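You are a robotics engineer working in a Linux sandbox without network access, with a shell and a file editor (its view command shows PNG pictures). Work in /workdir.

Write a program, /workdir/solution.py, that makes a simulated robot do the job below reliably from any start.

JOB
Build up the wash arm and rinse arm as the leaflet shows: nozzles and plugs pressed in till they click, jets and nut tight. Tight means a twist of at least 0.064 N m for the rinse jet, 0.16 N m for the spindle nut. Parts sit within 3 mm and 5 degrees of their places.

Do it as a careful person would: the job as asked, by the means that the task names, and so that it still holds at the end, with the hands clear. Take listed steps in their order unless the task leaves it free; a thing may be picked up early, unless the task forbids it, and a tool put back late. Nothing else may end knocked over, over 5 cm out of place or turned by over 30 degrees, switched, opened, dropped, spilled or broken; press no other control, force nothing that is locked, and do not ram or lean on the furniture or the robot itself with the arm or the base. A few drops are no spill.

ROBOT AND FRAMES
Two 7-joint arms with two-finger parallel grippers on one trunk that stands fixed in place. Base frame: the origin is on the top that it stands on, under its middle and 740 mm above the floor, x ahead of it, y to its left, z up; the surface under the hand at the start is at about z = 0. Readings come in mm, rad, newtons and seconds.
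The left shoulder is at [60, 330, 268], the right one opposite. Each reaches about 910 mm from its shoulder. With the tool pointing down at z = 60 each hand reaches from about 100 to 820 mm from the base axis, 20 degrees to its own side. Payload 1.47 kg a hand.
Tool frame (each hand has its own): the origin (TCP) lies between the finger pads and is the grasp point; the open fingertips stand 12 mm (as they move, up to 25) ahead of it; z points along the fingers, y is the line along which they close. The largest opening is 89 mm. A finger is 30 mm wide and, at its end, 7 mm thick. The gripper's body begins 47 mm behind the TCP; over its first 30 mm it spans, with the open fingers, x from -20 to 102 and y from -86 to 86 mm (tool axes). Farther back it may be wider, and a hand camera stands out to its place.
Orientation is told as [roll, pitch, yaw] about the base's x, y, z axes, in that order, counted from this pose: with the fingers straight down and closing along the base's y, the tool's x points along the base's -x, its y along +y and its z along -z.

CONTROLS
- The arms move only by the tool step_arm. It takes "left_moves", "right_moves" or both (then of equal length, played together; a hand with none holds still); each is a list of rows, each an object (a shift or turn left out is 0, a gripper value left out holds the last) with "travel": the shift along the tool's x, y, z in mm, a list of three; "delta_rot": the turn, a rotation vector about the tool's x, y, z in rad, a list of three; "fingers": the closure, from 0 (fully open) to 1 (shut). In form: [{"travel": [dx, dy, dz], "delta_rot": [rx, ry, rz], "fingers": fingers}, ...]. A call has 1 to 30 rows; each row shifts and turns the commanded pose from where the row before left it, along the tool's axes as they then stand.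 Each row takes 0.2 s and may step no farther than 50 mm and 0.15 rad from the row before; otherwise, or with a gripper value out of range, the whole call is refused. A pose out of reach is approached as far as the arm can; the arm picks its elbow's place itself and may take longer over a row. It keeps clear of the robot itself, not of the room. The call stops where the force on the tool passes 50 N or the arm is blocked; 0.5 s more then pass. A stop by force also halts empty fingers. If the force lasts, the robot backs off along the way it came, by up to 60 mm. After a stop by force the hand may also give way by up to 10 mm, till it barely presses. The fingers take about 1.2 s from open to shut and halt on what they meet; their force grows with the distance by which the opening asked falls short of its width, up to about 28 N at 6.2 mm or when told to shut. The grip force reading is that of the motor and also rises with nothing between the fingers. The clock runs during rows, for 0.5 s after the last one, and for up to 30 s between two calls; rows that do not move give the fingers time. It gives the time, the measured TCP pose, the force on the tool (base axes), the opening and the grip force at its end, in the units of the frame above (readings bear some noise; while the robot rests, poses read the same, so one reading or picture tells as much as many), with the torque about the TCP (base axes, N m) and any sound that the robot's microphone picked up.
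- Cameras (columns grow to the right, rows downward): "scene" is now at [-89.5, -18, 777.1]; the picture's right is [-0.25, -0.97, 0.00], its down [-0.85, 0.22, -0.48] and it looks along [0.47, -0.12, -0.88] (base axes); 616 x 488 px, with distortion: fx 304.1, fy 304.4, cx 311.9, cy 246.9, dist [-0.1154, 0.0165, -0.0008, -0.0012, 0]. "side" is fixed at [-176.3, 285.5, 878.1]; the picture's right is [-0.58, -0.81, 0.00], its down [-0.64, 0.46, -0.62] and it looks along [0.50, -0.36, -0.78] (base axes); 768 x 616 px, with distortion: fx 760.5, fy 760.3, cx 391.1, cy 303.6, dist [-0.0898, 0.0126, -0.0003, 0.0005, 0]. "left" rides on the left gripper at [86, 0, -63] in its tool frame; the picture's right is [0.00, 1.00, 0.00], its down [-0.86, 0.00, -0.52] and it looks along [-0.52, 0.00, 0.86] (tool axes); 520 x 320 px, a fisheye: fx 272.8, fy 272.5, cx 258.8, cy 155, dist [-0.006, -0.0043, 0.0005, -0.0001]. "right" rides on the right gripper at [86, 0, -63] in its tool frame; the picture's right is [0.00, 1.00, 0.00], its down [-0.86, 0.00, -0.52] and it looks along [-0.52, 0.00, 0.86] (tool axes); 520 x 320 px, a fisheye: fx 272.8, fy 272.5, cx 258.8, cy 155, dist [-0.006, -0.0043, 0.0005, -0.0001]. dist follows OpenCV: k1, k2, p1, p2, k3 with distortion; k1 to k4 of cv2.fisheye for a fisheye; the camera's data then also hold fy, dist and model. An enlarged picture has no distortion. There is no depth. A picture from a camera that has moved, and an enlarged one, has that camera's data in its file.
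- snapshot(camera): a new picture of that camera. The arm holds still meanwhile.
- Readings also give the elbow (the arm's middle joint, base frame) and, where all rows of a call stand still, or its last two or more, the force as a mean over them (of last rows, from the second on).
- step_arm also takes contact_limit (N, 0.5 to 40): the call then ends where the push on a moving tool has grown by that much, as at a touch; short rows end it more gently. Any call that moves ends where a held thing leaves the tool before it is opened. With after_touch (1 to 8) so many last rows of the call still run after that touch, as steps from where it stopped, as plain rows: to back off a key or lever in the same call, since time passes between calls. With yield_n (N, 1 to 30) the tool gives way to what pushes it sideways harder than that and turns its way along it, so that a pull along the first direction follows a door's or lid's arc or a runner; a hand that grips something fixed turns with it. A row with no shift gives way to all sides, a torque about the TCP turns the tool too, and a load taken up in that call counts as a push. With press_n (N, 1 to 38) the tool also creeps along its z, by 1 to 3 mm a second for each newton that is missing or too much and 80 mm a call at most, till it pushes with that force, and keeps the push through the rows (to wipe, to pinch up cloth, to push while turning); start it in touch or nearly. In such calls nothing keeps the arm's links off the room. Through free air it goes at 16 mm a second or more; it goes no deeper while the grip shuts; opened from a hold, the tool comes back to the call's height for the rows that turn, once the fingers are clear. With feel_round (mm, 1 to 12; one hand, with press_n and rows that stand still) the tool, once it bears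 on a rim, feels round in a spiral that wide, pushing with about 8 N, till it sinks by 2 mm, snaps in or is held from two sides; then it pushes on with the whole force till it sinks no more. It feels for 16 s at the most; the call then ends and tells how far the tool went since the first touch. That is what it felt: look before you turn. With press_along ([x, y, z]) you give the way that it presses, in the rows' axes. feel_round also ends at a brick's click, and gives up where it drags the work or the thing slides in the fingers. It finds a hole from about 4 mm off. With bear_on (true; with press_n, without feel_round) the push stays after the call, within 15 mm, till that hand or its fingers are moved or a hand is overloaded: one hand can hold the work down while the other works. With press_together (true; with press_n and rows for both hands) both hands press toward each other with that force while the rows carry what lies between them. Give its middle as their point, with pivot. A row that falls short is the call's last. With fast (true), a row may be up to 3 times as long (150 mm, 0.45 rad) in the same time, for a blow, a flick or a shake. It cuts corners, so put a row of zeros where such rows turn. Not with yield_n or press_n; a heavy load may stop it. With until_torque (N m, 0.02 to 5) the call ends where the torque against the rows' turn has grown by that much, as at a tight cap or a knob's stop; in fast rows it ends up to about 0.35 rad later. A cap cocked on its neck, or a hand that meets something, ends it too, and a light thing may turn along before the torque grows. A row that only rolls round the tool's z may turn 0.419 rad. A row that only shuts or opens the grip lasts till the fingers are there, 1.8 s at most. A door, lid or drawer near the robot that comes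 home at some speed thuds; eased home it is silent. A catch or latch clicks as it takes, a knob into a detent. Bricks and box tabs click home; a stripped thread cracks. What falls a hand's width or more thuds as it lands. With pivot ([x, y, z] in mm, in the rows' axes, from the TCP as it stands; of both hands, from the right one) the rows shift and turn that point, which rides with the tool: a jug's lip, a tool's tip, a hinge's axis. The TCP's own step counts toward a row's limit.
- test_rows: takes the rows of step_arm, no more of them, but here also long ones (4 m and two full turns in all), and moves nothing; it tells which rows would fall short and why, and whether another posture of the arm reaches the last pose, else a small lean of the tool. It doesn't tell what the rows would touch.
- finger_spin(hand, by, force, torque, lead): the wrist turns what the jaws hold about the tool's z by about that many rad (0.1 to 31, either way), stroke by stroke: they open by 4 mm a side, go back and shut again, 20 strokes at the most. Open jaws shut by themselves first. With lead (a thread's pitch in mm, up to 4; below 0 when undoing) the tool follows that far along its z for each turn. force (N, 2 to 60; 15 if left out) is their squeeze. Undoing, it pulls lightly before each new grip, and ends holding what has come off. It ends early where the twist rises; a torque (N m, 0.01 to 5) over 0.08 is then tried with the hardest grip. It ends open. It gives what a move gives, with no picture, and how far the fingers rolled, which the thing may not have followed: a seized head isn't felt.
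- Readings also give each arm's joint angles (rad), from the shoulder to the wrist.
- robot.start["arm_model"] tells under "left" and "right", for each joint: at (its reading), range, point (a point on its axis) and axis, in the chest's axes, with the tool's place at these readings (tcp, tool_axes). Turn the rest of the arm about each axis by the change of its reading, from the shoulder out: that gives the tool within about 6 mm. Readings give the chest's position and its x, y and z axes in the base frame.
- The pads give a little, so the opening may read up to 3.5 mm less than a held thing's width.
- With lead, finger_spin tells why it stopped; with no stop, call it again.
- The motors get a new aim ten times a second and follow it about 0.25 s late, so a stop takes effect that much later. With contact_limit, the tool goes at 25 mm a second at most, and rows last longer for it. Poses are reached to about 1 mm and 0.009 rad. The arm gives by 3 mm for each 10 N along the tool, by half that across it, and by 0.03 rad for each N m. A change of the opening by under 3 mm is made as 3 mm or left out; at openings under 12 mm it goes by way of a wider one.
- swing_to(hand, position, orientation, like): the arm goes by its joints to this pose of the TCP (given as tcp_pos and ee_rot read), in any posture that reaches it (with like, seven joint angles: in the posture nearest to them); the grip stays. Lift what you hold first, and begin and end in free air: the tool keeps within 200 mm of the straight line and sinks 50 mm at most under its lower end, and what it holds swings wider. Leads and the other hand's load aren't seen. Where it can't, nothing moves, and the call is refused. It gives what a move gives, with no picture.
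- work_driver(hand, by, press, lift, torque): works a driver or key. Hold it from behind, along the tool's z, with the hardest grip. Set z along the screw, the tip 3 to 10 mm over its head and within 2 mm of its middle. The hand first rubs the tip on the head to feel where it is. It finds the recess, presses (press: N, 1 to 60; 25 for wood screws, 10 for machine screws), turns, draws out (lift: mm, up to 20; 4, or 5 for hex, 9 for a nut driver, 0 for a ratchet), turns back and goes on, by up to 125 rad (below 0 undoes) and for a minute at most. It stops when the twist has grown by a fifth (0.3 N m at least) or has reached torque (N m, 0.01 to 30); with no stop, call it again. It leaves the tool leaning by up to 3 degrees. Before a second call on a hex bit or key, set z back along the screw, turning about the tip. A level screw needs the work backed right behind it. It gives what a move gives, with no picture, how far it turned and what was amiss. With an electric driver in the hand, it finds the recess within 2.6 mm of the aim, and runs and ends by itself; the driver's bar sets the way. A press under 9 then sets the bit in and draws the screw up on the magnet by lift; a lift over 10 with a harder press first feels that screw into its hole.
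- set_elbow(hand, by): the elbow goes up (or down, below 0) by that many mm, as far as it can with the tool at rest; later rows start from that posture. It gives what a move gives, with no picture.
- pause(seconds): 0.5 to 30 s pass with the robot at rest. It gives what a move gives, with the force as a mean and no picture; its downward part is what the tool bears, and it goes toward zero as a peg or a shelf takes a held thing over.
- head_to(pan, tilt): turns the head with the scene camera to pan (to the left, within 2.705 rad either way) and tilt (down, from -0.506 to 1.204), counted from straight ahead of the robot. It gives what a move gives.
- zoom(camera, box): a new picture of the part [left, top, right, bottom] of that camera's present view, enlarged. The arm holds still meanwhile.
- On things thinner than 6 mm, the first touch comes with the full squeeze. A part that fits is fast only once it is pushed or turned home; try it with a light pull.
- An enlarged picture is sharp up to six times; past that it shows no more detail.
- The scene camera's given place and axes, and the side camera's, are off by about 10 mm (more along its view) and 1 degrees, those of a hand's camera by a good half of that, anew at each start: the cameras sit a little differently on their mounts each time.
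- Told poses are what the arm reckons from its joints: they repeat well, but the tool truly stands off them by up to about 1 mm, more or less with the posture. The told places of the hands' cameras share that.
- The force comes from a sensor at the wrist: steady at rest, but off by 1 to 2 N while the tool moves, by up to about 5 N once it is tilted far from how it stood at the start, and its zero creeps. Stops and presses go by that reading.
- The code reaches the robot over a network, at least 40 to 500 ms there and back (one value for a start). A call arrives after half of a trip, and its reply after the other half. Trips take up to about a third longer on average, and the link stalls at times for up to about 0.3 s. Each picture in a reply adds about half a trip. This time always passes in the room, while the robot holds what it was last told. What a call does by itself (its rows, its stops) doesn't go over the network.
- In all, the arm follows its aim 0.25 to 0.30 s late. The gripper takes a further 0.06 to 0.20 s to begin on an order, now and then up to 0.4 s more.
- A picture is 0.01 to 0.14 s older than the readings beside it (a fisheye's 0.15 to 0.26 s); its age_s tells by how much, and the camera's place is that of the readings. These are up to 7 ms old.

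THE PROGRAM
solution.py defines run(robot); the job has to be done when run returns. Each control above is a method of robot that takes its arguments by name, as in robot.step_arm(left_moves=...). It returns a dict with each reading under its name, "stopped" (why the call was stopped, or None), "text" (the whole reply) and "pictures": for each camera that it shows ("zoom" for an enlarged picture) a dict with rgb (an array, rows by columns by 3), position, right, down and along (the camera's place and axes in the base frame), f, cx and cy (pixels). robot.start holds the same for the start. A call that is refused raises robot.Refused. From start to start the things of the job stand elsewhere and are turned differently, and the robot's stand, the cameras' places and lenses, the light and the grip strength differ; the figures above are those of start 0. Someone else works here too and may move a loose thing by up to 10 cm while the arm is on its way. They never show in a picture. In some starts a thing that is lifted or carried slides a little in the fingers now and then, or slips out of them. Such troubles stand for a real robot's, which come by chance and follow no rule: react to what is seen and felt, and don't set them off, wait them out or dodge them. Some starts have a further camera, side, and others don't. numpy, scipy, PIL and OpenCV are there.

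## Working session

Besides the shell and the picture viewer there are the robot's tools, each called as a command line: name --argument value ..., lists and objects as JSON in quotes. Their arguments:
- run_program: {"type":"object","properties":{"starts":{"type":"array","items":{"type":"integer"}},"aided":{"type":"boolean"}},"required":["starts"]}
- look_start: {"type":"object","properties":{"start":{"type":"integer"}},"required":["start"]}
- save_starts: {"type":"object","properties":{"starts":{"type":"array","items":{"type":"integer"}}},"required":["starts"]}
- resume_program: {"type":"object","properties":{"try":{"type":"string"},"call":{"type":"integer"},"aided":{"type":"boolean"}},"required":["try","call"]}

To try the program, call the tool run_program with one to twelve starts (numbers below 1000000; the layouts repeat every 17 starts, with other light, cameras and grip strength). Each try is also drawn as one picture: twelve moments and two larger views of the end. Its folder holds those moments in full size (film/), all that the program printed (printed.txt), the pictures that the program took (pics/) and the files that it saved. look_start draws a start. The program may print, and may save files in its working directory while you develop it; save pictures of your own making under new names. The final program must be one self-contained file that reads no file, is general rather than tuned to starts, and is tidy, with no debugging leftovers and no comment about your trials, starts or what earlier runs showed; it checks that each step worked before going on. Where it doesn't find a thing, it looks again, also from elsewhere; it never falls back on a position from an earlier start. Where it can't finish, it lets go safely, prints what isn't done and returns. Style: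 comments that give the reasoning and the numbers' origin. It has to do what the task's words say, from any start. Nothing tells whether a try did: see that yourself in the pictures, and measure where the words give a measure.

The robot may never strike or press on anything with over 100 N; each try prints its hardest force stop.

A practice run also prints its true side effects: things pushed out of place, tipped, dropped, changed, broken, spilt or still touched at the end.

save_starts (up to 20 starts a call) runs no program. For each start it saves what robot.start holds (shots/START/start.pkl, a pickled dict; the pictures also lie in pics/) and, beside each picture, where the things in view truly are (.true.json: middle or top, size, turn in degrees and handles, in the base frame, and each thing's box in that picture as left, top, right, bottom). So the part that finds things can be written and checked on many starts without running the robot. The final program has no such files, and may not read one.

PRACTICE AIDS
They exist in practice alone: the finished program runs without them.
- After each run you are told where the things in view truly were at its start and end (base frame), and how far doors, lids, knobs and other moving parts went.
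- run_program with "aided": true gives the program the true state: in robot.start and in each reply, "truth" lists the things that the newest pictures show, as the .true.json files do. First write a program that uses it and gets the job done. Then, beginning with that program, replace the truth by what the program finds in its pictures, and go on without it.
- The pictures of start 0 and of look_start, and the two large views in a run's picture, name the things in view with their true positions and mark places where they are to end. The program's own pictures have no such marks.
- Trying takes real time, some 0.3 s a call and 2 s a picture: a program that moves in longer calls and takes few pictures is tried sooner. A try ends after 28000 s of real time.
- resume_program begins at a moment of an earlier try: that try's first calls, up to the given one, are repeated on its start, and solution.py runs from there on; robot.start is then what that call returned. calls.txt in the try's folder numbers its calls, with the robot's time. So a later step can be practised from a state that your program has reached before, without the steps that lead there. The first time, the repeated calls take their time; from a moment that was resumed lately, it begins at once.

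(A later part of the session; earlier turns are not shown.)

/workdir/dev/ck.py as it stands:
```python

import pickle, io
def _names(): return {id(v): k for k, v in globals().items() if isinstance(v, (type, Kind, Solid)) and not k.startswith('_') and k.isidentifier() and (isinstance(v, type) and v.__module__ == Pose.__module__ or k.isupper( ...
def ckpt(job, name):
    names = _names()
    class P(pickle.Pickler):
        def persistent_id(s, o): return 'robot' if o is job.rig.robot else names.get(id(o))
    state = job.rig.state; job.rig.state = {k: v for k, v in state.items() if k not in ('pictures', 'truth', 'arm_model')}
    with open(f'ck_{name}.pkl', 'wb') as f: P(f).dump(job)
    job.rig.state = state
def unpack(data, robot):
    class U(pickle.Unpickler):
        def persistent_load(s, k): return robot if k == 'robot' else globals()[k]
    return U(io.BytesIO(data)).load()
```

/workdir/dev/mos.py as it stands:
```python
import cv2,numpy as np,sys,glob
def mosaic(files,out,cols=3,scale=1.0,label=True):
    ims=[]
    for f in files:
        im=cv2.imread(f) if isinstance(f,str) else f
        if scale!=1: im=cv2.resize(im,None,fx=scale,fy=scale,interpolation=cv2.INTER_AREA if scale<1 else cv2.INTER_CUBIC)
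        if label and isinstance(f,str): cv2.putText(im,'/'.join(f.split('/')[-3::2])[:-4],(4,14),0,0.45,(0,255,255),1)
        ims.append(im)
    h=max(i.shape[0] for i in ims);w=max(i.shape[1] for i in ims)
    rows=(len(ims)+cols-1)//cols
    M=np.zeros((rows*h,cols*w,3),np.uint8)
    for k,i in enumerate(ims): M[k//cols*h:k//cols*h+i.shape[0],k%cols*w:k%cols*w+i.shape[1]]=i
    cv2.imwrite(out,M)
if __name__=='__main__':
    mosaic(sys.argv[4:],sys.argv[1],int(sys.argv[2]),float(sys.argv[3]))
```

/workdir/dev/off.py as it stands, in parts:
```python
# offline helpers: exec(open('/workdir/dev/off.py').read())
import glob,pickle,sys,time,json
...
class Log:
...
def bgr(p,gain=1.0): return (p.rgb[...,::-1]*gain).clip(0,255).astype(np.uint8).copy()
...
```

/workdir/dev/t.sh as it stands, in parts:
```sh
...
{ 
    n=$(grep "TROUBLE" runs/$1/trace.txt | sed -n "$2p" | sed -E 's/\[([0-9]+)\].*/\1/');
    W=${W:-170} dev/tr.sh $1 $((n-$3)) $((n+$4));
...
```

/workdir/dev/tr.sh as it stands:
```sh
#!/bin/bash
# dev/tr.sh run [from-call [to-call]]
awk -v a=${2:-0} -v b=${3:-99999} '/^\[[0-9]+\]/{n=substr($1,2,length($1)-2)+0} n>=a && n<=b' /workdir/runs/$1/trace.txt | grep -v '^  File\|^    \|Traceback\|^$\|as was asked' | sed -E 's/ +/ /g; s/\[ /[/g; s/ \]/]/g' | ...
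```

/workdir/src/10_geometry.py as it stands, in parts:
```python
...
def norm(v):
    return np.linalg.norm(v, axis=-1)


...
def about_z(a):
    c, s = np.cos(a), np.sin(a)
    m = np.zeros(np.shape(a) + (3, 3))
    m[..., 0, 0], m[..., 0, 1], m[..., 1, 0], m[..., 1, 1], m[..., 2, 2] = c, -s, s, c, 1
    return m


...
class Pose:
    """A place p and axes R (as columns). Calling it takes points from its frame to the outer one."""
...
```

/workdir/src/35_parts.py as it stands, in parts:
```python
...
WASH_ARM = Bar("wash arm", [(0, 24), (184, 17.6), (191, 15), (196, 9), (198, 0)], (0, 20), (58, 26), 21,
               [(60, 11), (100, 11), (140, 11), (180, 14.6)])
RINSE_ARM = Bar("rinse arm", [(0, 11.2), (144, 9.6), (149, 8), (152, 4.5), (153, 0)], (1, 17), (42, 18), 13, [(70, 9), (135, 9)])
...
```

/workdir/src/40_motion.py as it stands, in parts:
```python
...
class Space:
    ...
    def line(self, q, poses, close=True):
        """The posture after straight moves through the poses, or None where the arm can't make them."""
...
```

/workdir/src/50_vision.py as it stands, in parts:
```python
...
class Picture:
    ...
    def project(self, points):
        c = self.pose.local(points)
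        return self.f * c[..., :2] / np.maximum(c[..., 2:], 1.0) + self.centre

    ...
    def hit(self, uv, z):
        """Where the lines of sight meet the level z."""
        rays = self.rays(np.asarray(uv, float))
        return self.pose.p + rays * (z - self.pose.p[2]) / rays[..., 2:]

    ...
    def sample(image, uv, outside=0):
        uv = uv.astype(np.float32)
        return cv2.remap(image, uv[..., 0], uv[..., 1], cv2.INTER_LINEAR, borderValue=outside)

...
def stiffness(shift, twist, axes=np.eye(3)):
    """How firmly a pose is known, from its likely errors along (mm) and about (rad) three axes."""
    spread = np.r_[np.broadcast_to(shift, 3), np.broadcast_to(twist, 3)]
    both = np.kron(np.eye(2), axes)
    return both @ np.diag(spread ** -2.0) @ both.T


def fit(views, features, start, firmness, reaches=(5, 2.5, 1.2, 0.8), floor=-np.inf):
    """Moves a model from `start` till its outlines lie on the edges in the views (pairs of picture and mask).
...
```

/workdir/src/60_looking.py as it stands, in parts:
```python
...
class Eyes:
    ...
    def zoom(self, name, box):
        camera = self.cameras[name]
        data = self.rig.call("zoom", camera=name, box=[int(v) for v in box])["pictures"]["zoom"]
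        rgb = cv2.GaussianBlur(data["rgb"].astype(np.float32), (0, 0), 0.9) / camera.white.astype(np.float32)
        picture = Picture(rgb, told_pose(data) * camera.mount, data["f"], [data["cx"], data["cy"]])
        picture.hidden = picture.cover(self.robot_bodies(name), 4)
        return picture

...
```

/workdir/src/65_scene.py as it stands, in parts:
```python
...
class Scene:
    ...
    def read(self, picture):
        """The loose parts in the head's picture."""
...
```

View /tmp/v.png

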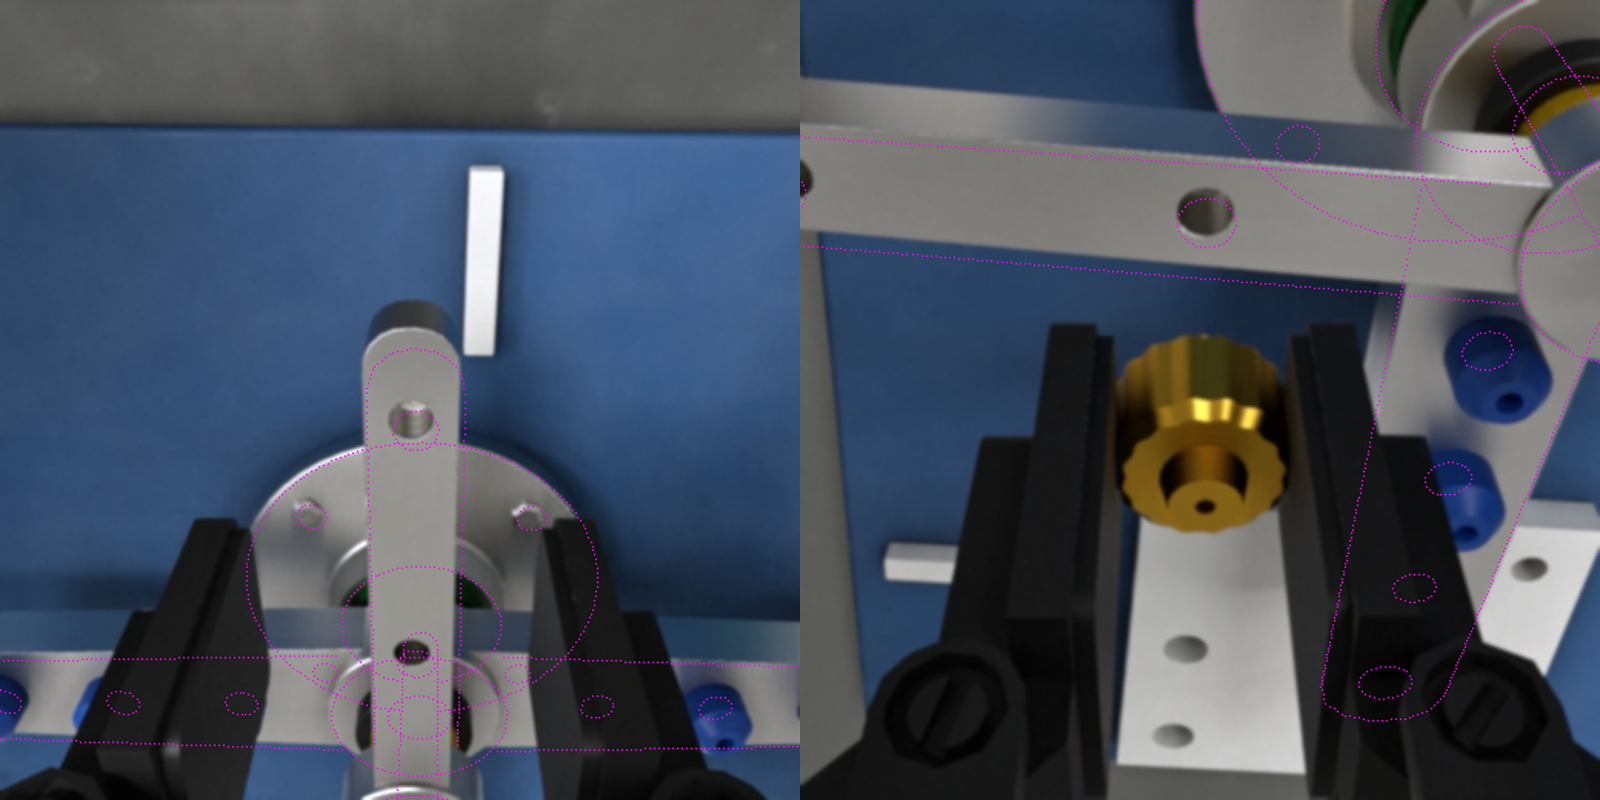

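```bash
cd /workdir && cat > /tmp/e.py <<'E'
exec(open('/workdir/dev/off.py').read())
import re
rows=[]
which=sys.argv[1]; K=RINSE_ARM if which=='rinse' else WASH_ARM
for s in sys.argv[2:]:
    L=Log(f'030_start{s}')
    for l in open(L.dir+'/trace.txt'):
        m=re.match(r'\[(\d+)\]\s+refit '+which+r'\[(.*?)\] t(\d+) a(\S+) .* by \[(.*?)\] \[(.*?)\] (\S+) pic (\d+)',l)
        if not m: continue
        p=np.array(m[2].split(),float)+np.array(m[5].split(),float); i=int(m[8]); P=L[i]
        if p[2]<60 or P.meta['name']=='scene': continue
        if norm(P.pose.p-p)<150: continue
        th=[t for t in P.meta['truth'] if t['name']==K.name]
        if not th or th[0]['tilt']: continue
        R=about_z(np.radians(float(m[4])+float(m[6].split()[2])))
        side=np.sign((P.hit([260,260],p[2])-p)@R[:,0])
        if abs((P.hit([260,260],p[2])-p)@R[:,0])<90 or (P.pose.p-p)@R[:,0]*side<150: continue
        pose=Pose([p[0],p[1],th[0]['centre'][2]],R); n=K.half_widths[-1,0]
        g=np.stack(np.meshgrid(np.arange(n-100,n+10,1/7),np.arange(-22,22,1/7),[K.face]),-1)[:,:,0]*[side,1,1]
        im=(P.sample(P.rgb,P.project(pose(g)))[...,::-1]*1.1).clip(0,255).astype(np.uint8).copy()
        for x in [n]+[r for r in K.rims if r>n-100]:
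            u=int((x-(n-100))*7); cv2.line(im,(u,0),(u,400),(255,0,255),1)
        cv2.putText(im,f'{s}:{i} {P.meta["name"]}',(3,14),0,0.5,(0,255,255),1); rows.append(im)
        if sum(1 for r in rows)%2==0: break
rows+=[rows[0]*0]*(len(rows)%2)
cv2.imwrite('/tmp/v.png',np.vstack([np.hstack(rows[k:k+2]) for k in range(0,len(rows),2)]))
E
python3 /tmp/e.py rinse 0 4 14 15
```

```text
(no output)
```

View /tmp/v.png

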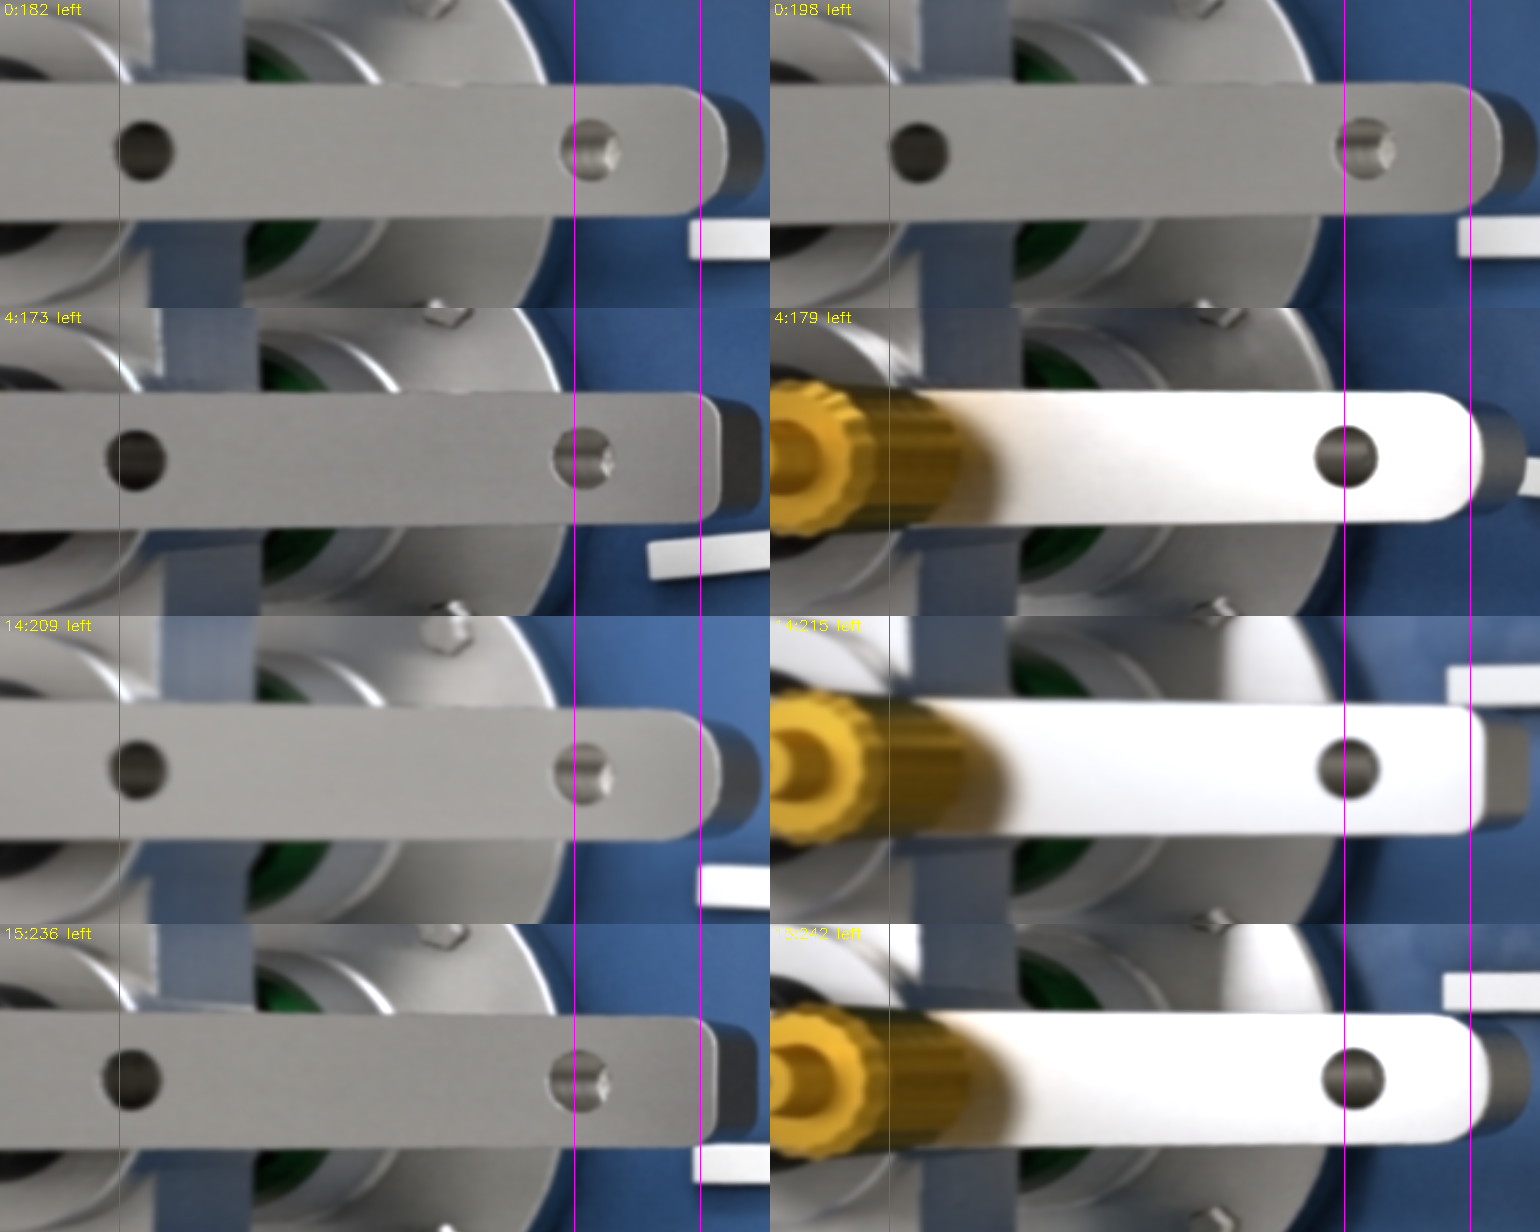

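```bash
cd /workdir && python3 /tmp/e.py wash 0 4 14 15; cp /tmp/v.png /tmp/v1.png; ls pics | head -30; ls runs/002_start0/pics runs/003_start0/pics | head -40
```

```text
runs/002_start0/pics:
000_left.json
000_left.png
000_right.json
000_right.png
000_scene.json
000_scene.png
000_side.json
000_side.png
003_scene.json
003_scene.png
004_zoom.json
004_zoom.png
005_zoom.json
005_zoom.png
006_zoom.json
006_zoom.png
008_right.json
008_right.png
009_zoom.json
009_zoom.png
010_zoom.json
010_zoom.png
011_zoom.json
011_zoom.png
012_zoom.json
012_zoom.png

runs/003_start0/pics:
000_left.json
000_left.png
000_right.json
000_right.png
000_scene.json
000_scene.png
000_side.json
000_side.png
002_scene.json
002_scene.png
004_scene.json
```

View /tmp/v1.png

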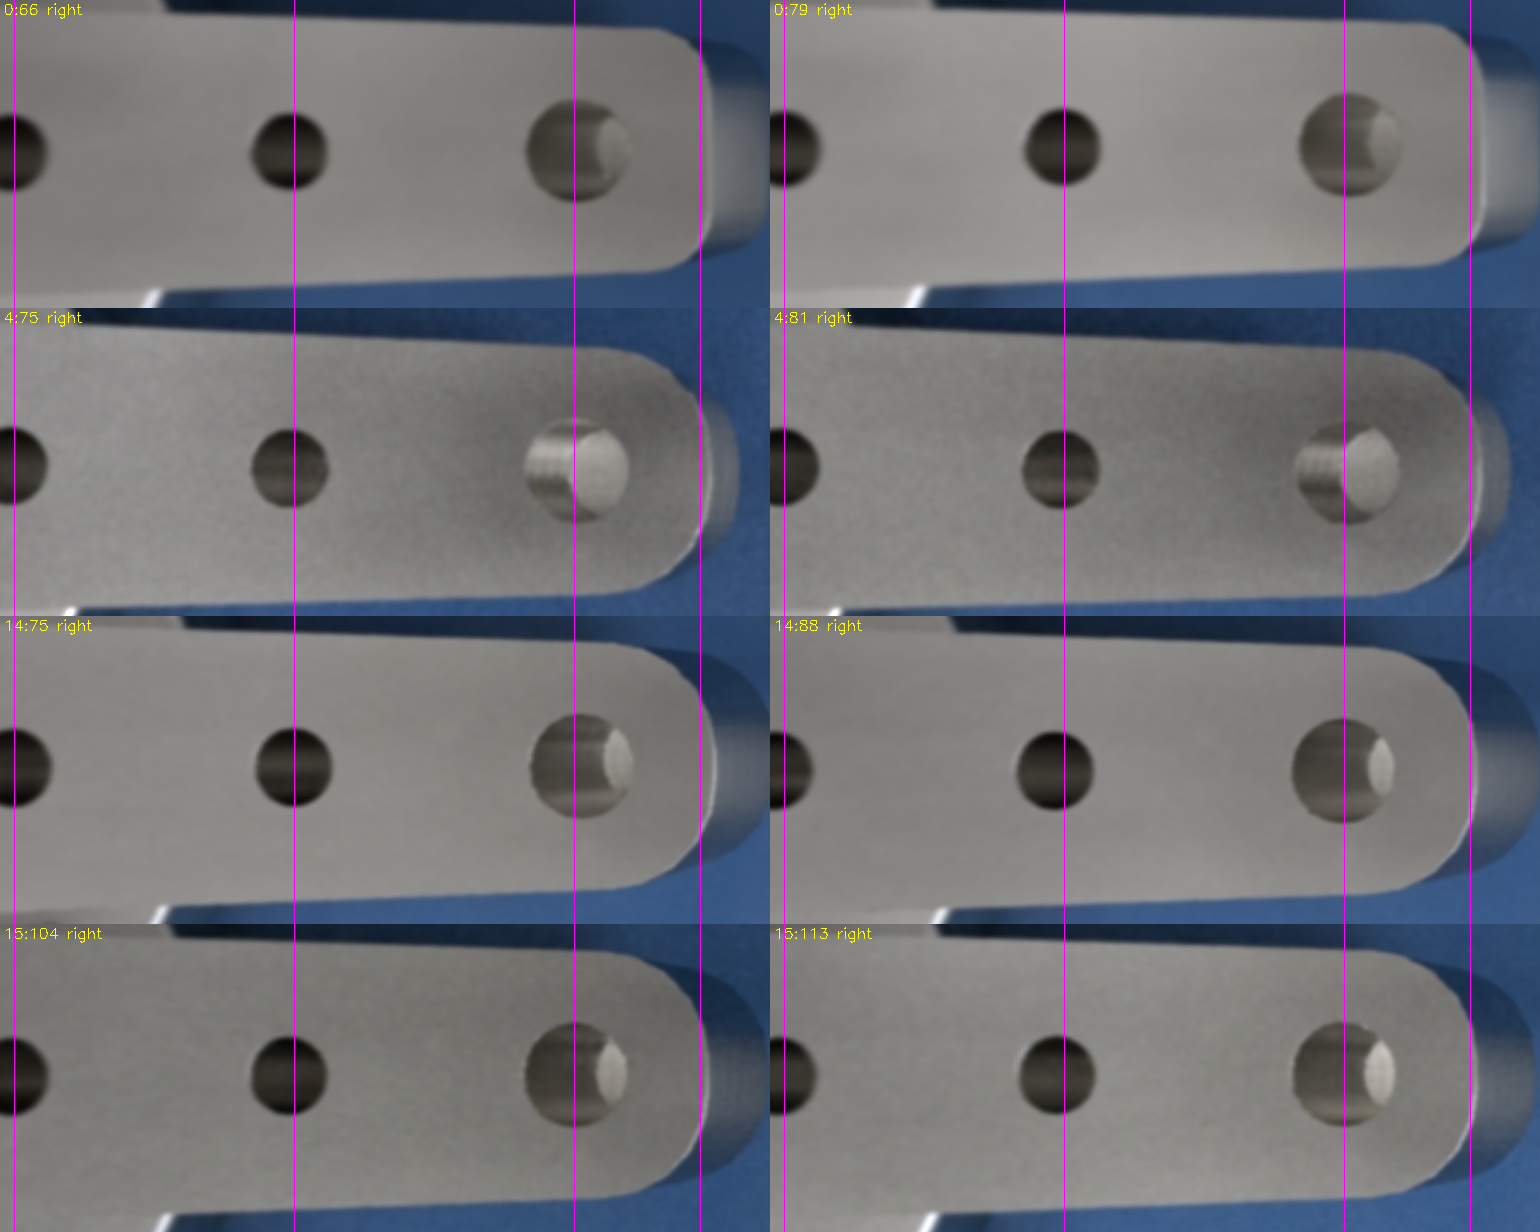

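```bash
cd /workdir && cat > /tmp/e.py <<'E'
exec(open('/workdir/dev/off.py').read())
import re
K=RINSE_ARM
for s in sys.argv[1:]:
    L=Log(f'030_start{s}'); V=[]
    for l in open(L.dir+'/trace.txt'):
        m=re.match(r'\[(\d+)\]\s+refit rinse\[(.*?)\] t(\d+) a(\S+) .* by \[(.*?)\] \[(.*?)\] (\S+) pic (\d+)',l)
        if not m: continue
        p=np.array(m[2].split(),float)+np.array(m[5].split(),float); i=int(m[8]); P=L[i]
        if p[2]<60 or P.meta['name']=='scene': continue
        th=[t for t in P.meta['truth'] if t['name']==K.name]
        if not th or th[0]['tilt']: continue
        V.append((P,P.hidden)); start=Pose([p[0],p[1],115],about_z(np.radians(float(m[4])+float(m[6].split()[2]))))
        if len(V)==5: break
    for name,f in (('holes',K.features[1:2]),('hub',K.features[2:])):
        pose,share,e=fit(V,f,start,stiffness([3,3,3],[0.001,0.001,0.02]),(4,3,2,1.2,0.8))
        print(s,len(V),name,pose.p,share,[len(x.weights) for x in e])
E
python3 /tmp/e.py 0 4 14 15; python3 - <<'E'
import glob
print(sorted(glob.glob('/workdir/runs/00[2-6]*/pics/*zoom.png'))[:3], glob.glob('/tmp/*leaf*'), glob.glob('/workdir/**/*leaf*',recursive=True)[:5])
E
```

```text
0 5 holes [ 370.07 -101.19  113.07] 0.6814590135711379 [35, 46, 46, 46, 46]
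0 5 hub [ 370.55 -100.37  115.31] 0.6779390307029193 [90, 2, 0, 0, 0]
4 5 holes [304.62 -63.09 114.11] 0.7086124243966591 [35, 46, 46, 22, 50]
4 5 hub [304.34 -62.91 115.01] 0.6882834355860459 [91, 19, 17, 18, 72]
14 5 holes [369.99  -0.23 114.29] 0.5425613776882292 [40, 46, 45, 31, 49]
14 5 hub [370.46   0.02 114.35] 0.612038944781973 [90, 12, 2, 18, 63]
15 5 holes [370.94   0.02 114.29] 0.6722222449623678 [37, 46, 24, 46, 35]
15 5 hub [371.29  -0.29 115.27] 0.6587607879366878 [90, 15, 0, 12, 57]
['/workdir/runs/002_start0/pics/004_zoom.png', '/workdir/runs/002_start0/pics/005_zoom.png', '/workdir/runs/002_start0/pics/006_zoom.png'] [] []
```

```bash
cd /workdir && cat > /tmp/d.py <<'E'
exec(open('/workdir/dev/off.py').read())
L=Log('030_start4'); ims=[]
for i in (175,185,186,191,192,193):
    P=L[i]; im=bgr(P,1.1); cv2.putText(im,f'{i}',(3,14),0,0.5,(0,255,255),1); ims.append(cv2.resize(im,(520,520)))
cv2.imwrite('/tmp/v.png',np.vstack([np.hstack(ims[:3]),np.hstack(ims[3:])]))
print(len(L.L))
E
python3 /tmp/d.py; W=200 dev/tr.sh 030_start4 1225 1440 | grep "refit jet\|refit nut\|refit top\|lower.*-> 0\|spin " | cut -c1-140
```

```text
211
[1241] lower 13.4 -> 0 True [0.45 0.3 2.68] [0.7 -0.1 1.1]
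[1242] STOP finger_spin the twist at the wrist rose to the torque asked for
[1242] spin 18.884 9 [0.55 0.5 -0.02]
[1247] refit jet[234.1 -56.6 129.4] t0 a174 s0.78 by [0.4 0.43 0.12] [-0.01 -0.39 -0.01] 0.77 pic 181
[1262] refit jet[364.9 -302.3 22.] t0 a-0 s0.84 by [-0.35 0.58 -0.] [0.01 -0.02 0.27] 0.87 pic 184
[1285] lower 13.4 -> 0 True [-0.38 -0.13 4.52] [-0.5 -0.1 -0.2]
[1286] spin 17.628 7 [0.22 -0.93 2.22]
[1287] STOP finger_spin the twist at the wrist rose to the torque asked for
[1287] spin 2.426 3 [0.32 -0.93 1.32]
[1292] refit jet[438.8 -75.8 128.9] t0 a-36 s0.84 by [0.28 0.06 -0.64] [-0.31 0.03 0.05] 0.77 pic 187
[1314] refit jet[256. -444.6 10.4] t90 a93 s0.73 by [-0.55 -0.95 -0.] [-0.05 -0. 0.59] 0.92 pic 190
[1337] refit jet[405.2 -289.9 22.] t0 a120 s0.73 by [0.17 -0.86 -0.] [0.04 0.04 0.91] 0.76 pic 192
[1341] refit jet[405.3 -290.8 22.] t0 a121 s0.73 by [0.72 0.36 -0.] [0.03 -0. 0.19] 0.83 pic 193
[1361] lower 13.6 -> 0 True [0.1 0.1 5.28] [-0.3 -0.1 0.4]
[1362] STOP finger_spin the twist at the wrist rose to the torque asked for
[1362] spin 18.989 8 [-1.5 0.7 0.08]
[1367] refit jet[171.6 -50. 129.1] t0 a174 s0.73 by [-2.25 0.2 1.18] [-0.2 0.03 -0.02] 0.85 pic 196
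[1375] refit top[375.6 -169.3 12.] t0 a168 s0.95 by [0.15 0.01 -0.01] [-0.07 0.02 0.36] 0.97 pic 197
[1403] refit top[304.1 -62.2 129.] t0 a174 s0.95 by [0.44 0.17 -0.68] [-0.13 0.49 0.09] 0.89 pic 199
[1413] refit nut[436.9 -203.2 27.] t0 a43 s0.76 by [0.17 0.17 0.] [-0.02 0.06 0.16] 0.8 pic 202
[1424] lower 18.1 -> 0 True [-0.33 0.27 8.81] [0.1 -0.1 0.]
[1425] spin 17.802 7 [0.67 -0.43 7.51]
[1426] spin 15.708 6 [-0.73 -0.33 5.71]
[1427] STOP finger_spin the twist at the wrist rose to the torque asked for
[1427] spin 4.049 4 [0.37 -0.73 5.31]
[1432] refit nut[303.9 -62.5 151.8] t0 a54 s0.76 by [0.16 -0.04 2.33] [-0.07 -0.61 3.36] 0.91 pic 204
```

View /tmp/v.png

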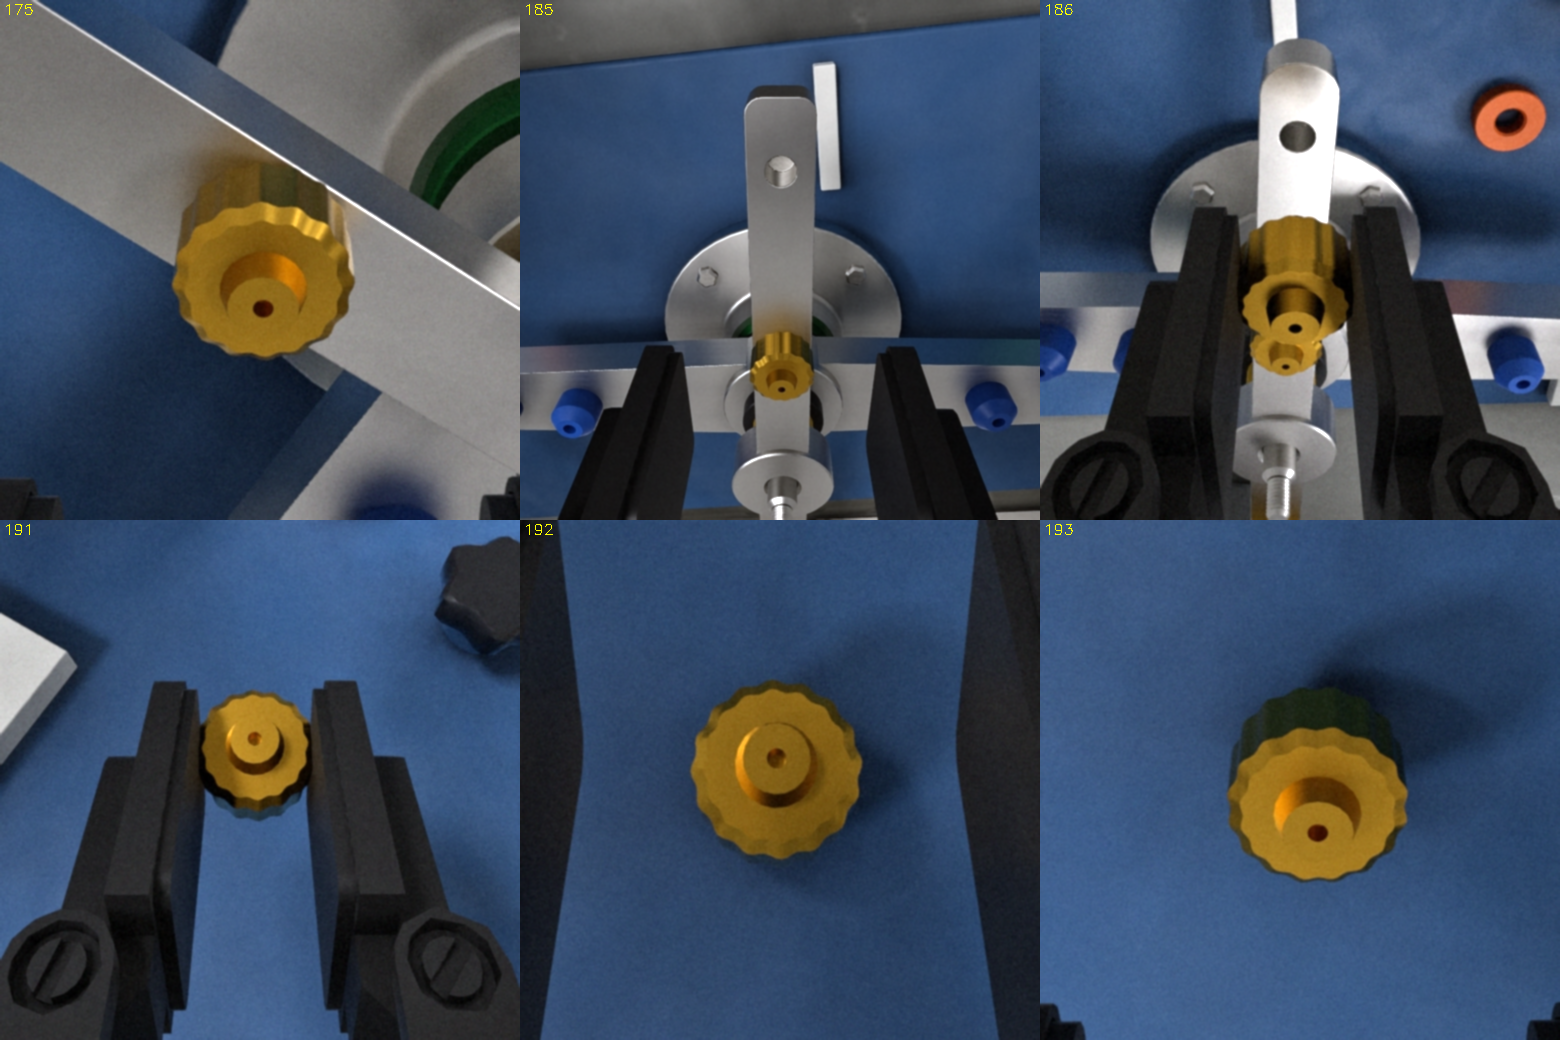

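```bash
cd /workdir && W=200 dev/tr.sh 030_start1 65 150 | cut -c1-200; echo; for s in 0 2 3 4 5 6 9 14 15; do W=120 dev/tr.sh 030_start$s 60 125 | grep -m8 "take.*seal\|lower\|centre\| grip" | sed -n '1p;2p;5,8p' | cut -c1-110; done
```

```text
[66] survey manifold[320.1 50.5 0.] t0 a0 s0.80? [wash[444.4 150.2 31.4] t1 a90 s0.92?, rinse[128.9 13.3 15.6] t1 a82 s0.83?, nozzle[192.5 241.7 18.4] t90 a-155 s0.93?, seal[355.5 189.4 12.] t0 a-0 s0
[72] refit manifold[320.1 50.5 0.] t0 a0 s0.80? by [0.21 0.09 0.] [0.03 0.05 0.68] 0.81 pic 25
[72] ===== seal ring t 93 real 101 cpu 11 None
[78] inspect [355.46 189.43 12.] [seal[354.7 189.4 11.8] t0 a0 s0.96]
[78] take left seal[354.7 189.4 11.8] t0 a0 s0.96 lean 48.0 (-48, 0, 54) spot [-13. 0. 20.74] 66 3.22
[82] refit seal[354.7 189.4 11.8] t0 a0 s0.96 by [1.99 -0.59 -0.01] [-0.01 0.01 0.6] 1.0 pic 29
[85] touched False False 0.52 [-0.2 -0.49 0.52]
[87] grip 49.6 54 2.3 [-3.82 0.4 3.2]
[92] in hand [-0.23 -0.18 -0.77] [0. -0.51 -0.] 0.48 w 48.7 pic 30
[92] slid? [-0.23 -0.18 -0.77] [0. -0.51 -0.] 0.53
[92] refit manifold[320.3 50.6 0.] t0 a1 s0.81 by [2.14 -0.73 -0.] [0. 0. -0.17] 0.96 pic 30
[94] lower 149.9 -> 113.4 False [0.13 0.66 113.16] [-3.3 0.3 0.7]
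[97] lower 113.2 -> 100.4 False [0.23 -0.64 100.56] [-3.3 0. 0.8]
[101] lower 100.6 -> 4 True [0.33 0.36 10.86] [-3.8 0.2 0.6]
[104] centre [10.5 -12.52] off [-0.27 1.18 14.16]
[108] centre [9.95 -4.21] off [2.04 2.88 14.16]
[110] lower 13.4 -> 4 True [-0.01 -0.11 9.36] [-2.9 -0.4 1.5]
[113] centre [3.04 -3.56] off [-0.17 0.2 12.66]
[117] centre [6.86 -3.16] off [1.32 1.3 12.66]
[119] lower 12.9 -> 4 True [-0.53 -0.41 9.86] [-3.3 0.2 1.4]
[124] lower 12.8 -> -5 True [0.67 0.39 9.86] [-3.6 0.4 1.5]
[124] TROUBLE seal ring Trouble("the seal ring doesn't go down the spindle") None
[125] in recovery: Dropped('stopped in row 6 (left hand): the held thing left the tool; the commanded pose is now the measured one')
[134] on seat? [-1.35 -1.47 5.81] 0.3538063928201093 pic 31
[141] refit manifold[322.5 49.8 0.] t0 a1 s0.81 by [-1.9 0.58 0.] [-0.13 -0.66 -0.22] 0.83 pic -1
[141] survey manifold[322.5 49.8 0.] t0 a1 s0.81 [wash[444.3 150.2 31.5] t1 a90 s0.93?, rinse[128.8 13.3 15.9] t1 a82 s0.82?, spacer[340.5 -74.8 16.] t0 a0 s0.93?, nozzle[194.6 237.3 18.4] t90 a-155 s
[147] refit manifold[322.5 49.8 0.] t0 a1 s0.81 by [-1.9 0.58 0.] [-0.12 -0.65 -0.21] 0.83 pic -1
[147] survey manifold[322.5 49.8 0.] t0 a1 s0.81 [wash[444.3 150.2 31.5] t1 a90 s0.93?, rinse[128.8 13.3 15.6] t1 a82 s0.83?, nozzle[194.8 237.3 18.4] t90 a-155 s0.94?, spacer[340.5 -74.8 16.] t0 a0 s
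[150] sweep [420.35 150.47 15.] []

[86] take left seal[314.6 24.4 11.7] t0 a-0 s0.97 lean 48.0 (-48, 0, 54) spot [-13. -0. 20.74] 66 2.8
[97] grip 49.6 54 1.6 [-0.19 0.31 0.59]
[107] lower 100.6 -> 4 False [-0.32 -0.41 3.06] [-0.2 0.1 0.4]
[108] lower 3.1 -> -5 True [-0.42 -0.21 -0.34] [-0.2 0.7 1.]
[84] take left seal[277.7 70.7 12.] t0 a0 s0.95 lean 48.0 (-48, 0, 54) spot [-13. 0. 20.74] 66 3.03
[98] grip 49.6 54 2.0 [0.35 -0.89 1.27]
[111] lower 99.9 -> 4 False [-0.24 0.56 3.26] [0.2 0.2 -0.2]
[112] lower 3.3 -> -5 True [0.06 0.66 -0.24] [-0.1 0.6 0.5]
[83] take left seal[314.6 124.3 12.1] t0 a0 s0.97 lean 48.0 (-48, 0, 54) spot [-13. 0. 20.74] 66 3.02
[96] grip 49.7 54 1.7 [1.5 0.67 2.57]
[106] lower 99.5 -> 4 False [-0.5 -0.91 3.96] [0.5 0.5 0.3]
[110] lower 4.0 -> -5 True [-0. -0.01 0.56] [1.5 -3.1 0.2]
[79] take left seal[265.1 74.9 12.1] t0 a0 s0.96 lean 48.0 (-48, 0, 54) spot [-13. 0. 20.74] 66 2.89
[89] grip 49.6 54 0.9 [0.55 -0.19 -0.12]
[100] lower 99.8 -> 4 False [-0.12 0.61 3.66] [0.8 -1. -0.2]
[102] lower 3.7 -> -5 True [0.08 -0.49 -0.04] [0.9 -0.7 0.3]
[78] take left seal[333.4 184.1 11.8] t0 a0 s0.98 lean 48.0 (-48, 0, 54) spot [-13. 0. 20.74] 66 3.21
[87] grip 49.8 54 1.1 [0.33 -0.81 1.61]
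[96] lower 99.9 -> 4 True [0.47 -0.6 6.96] [0.6 -2. 0.]
[99] centre [14.17 -9.04] off [1.17 -1.24 9.66]
[102] centre [10.26 -13.05] off [-0.16 -1.67 9.66]
[104] lower 9.4 -> 4 False [-0.17 0.17 4.46] [0.5 -0.2 0.2]
[79] take left seal[252. 78.6 11.5] t0 a0 s0.97 lean 48.0 (-48, 0, 54) spot [-13. 0. 20.74] 66 3.29
[88] grip 49.2 54 1.1 [-1.21 -0.73 1.52]
[96] lower 100.5 -> 4 False [0.1 -0.08 4.36] [-0.2 -3.3 1.6]
[97] lower 4.4 -> -5 True [0.3 0.22 -1.04] [-0.3 -1.5 1.3]
[120] grip 44.4 46 26.8 [-0.3 -0.92 0.71]
[82] take left seal[315.2 124.7 11.9] t0 a0 s0.98 lean 48.0 (-48, 0, 54) spot [-13. -0. 20.74] 66 2.96
[93] grip 49.7 54 1.5 [-0.47 -0.21 0.58]
[102] lower 100.5 -> 4 True [-0.85 -0.09 5.16] [-0.7 0.1 0.2]
[105] centre [12.82 -8.61] off [-2.05 1.53 8.46]
[108] centre [11.34 -11.51] off [-1.98 1.58 8.46]
[110] lower 7.7 -> 4 False [0.64 -0.27 5.36] [-0.4 -0.3 4.4]
[78] take left seal[314.8 124.4 11.9] t0 a0 s0.94 lean 48.0 (-48, 0, 54) spot [-13. -0. 20.74] 66 3.01
[89] grip 49.6 54 1.9 [0.51 -0.35 0.57]
[100] lower 100.3 -> 4 True [-0.61 -1.06 6.86] [-0.4 0.6 0.4]
[103] centre [13.93 -9.67] off [-1.16 -0.11 9.86]
[108] centre [10.67 -9.53] off [-1.44 -0.61 9.86]
[110] lower 9.2 -> 4 False [0.13 -0.35 5.16] [-0.4 0.5 2.8]
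[83] take left seal[315.2 124.6 12.2] t0 a-0 s0.96 lean 48.0 (-48, 0, 54) spot [-13. -0. 20.74] 66 3.02
[96] grip 49.7 54 1.1 [0.05 0.83 0.97]
[105] lower 100.3 -> 4 False [-0.32 -0.63 3.96] [0.2 0.2 -0.5]
[109] lower 4.0 -> -5 True [-0.82 -0.53 0.66] [-0.4 0.9 0.3]
```

```bash
cd /workdir && W=230 dev/tr.sh 030_start6 225 470 | grep -v "in hand\|touched\| grip\|swing\|lower\|refit\|sweep.*\[\]$" | cut -c1-230; echo; W=230 dev/tr.sh 030_start15 270 470 | grep -v "in hand\|swing\|lower\|refit\|sweep.*\[\]$" | cut -c1-200
```

```text
[233] sweep [129.72 49.97 15.] [nut[175.1 11.8 17.8] t90 a7 s0.62?]
[291] TROUBLE bearing bush Trouble('no bearing bush is to be had') None
[301] survey manifold[370.6 -49.6 0.] t0 a-0 s0.87 [rinse[238.1 -129.7 23.9] t1 a90 s0.89?, plug[254. 184.8 20.1] t90 a170 s0.98?, nozzle[342. 290.5 10.4] t90 a-52 s0.95?, spacer[455.4 -215.6 16.] t0 a7 s0.97, nozzle[262.3 240.2 1
[307] survey manifold[370.6 -49.6 0.] t0 a-0 s0.87 [rinse[238.2 -129.7 23.9] t1 a90 s0.89?, plug[254. 184.8 20.1] t90 a170 s0.98?, nozzle[342. 290.5 10.4] t90 a-52 s0.96?, spacer[455.4 -215.6 16.] t0 a7 s0.97, nozzle[275. 303. 10.
[320] sweep [129.72 49.97 15.] [nut[174.4 8.9 17.8] t90 a22 s0.59?]
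[389] TROUBLE bearing bush Trouble('no bearing bush is to be had') None
[400] survey manifold[370.6 -49.6 0.] t0 a-0 s0.87 [rinse[238.2 -129.7 23.7] t1 a90 s0.89?, plug[254. 184.8 20.1] t90 a170 s0.97?, nozzle[342. 290.5 10.4] t90 a-52 s0.96?, spacer[455.4 -215.6 16.] t0 a7 s0.97, nozzle[274.9 303. 10
[406] survey manifold[370.6 -49.6 0.] t0 a-0 s0.87 [rinse[238.3 -129.7 23.6] t1 a90 s0.89?, plug[254. 184.8 20.1] t90 a170 s0.98?, nozzle[342. 290.5 10.4] t90 a-52 s0.95?, spacer[455.4 -215.6 16.] t0 a7 s0.97, nozzle[275. 303. 10.
[417] sweep [299.72 50.07 15.] [nut[187. 15.3 6.2] t180 a139 s0.54?]
[421] sweep [129.72 49.97 15.] [bush[176.7 3.3 26.5] t0 a-0 s0.87?]
[430] inspect [176.73 3.25 26.49] [bush[176.7 3.3 26.3] t0 a-0 s0.88]
[430] take left bush[176.7 3.3 26.3] t0 a-0 s0.88 lean 0.0 (0, 0, 38) spot [0. 0. 21.36] 50 1.57
[448] centre [2.9 -2.89] off [-0.14 -0.16 79.74]
[451] centre [2.99 -2.4] off [0.16 -0.17 79.74]
[459] ===== wash nozzle at +60 mm t 735 real 629 cpu 64 None
[466] inspect [185.74 111.07 10.34] [nozzle[186.6 111.8 10.3] t99 a-159 s0.96]
[466] take left nozzle[186.6 111.8 10.3] t99 a-159 s0.96 lean 9.0 (0, -90, 20.8) spot [7.5 0. 22.5] 32.8 1.96

[280] centre [4.7 -3.8] off [-0.83 0.05 3.44]
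[283] centre [4.7 -4.4] off [-0.83 -0.1 3.44]
[290] ===== bearing bush t 419 real 373 cpu 19 None
[292] take right bush[140.3 -120.3 26.5] t0 a-108 s0.90 lean 0.0 (0, 0, 38) spot [0. 0. 21.36] 50 2.37
[304] touched False False 0.74 [-0.2 -0.46 -0.36]
[306] grip 0.0 38 22.4 [-0.24 -0.46 -0.07]
[306] TROUBLE bearing bush Trouble("the fingers didn't shut on the bearing bush") None
[320] survey manifold[370.7 -0.4 0.] t0 a-0 s0.76 [rinse[239.8 -80.6 22.3] t1 a90 s0.91?, top[460.3 -349.3 3.9] t23 a3 s0.96?, spacer[486.4 -240.8 16.] t0 a-52 s0.91, nozzle[220.4 313.8 18.4] t90 a-17
[330] inspect [140.93 -120.46 26.5] []
[340] survey manifold[370.7 -0.4 0.] t0 a-0 s0.76 [rinse[239.7 -80.6 22.5] t1 a90 s0.91?, top[460.3 -349.3 3.9] t23 a2 s0.96?, spacer[486.4 -240.8 16.] t0 a-52 s0.91, nozzle[220.4 313.8 18.4] t90 a-17
[406] TROUBLE bearing bush Trouble('no bearing bush is to be had') None
[416] survey manifold[370.7 -0.4 0.] t0 a-0 s0.76 [rinse[239.7 -80.6 22.6] t1 a90 s0.91?, top[460.3 -349.3 3.9] t23 a4 s0.96?, spacer[486.4 -240.8 16.] t0 a-52 s0.91, nozzle[220.4 313.8 18.4] t90 a-17
[422] inspect [137.16 -37.19 19.27] [bush[138.9 -36.7 18.7] t68 a-105 s0.86]
[422] take right bush[138.9 -36.7 18.7] t68 a-105 s0.86 lean 16.0 (-60, 0, 38) spot [-13. -0. 21.86] 44 3.81
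[434] touched False False -0.76 [0.35 0.26 -0.28]
[436] grip 36.5 38 28.0 [-0.79 -0.43 -0.1]
[454] centre [3.39 -1.91] off [-0.29 0.12 79.51]
[458] centre [2.26 -3.46] off [-0.72 0.55 79.51]
[466] ===== wash nozzle at +60 mm t 659 real 594 cpu 46 None
```

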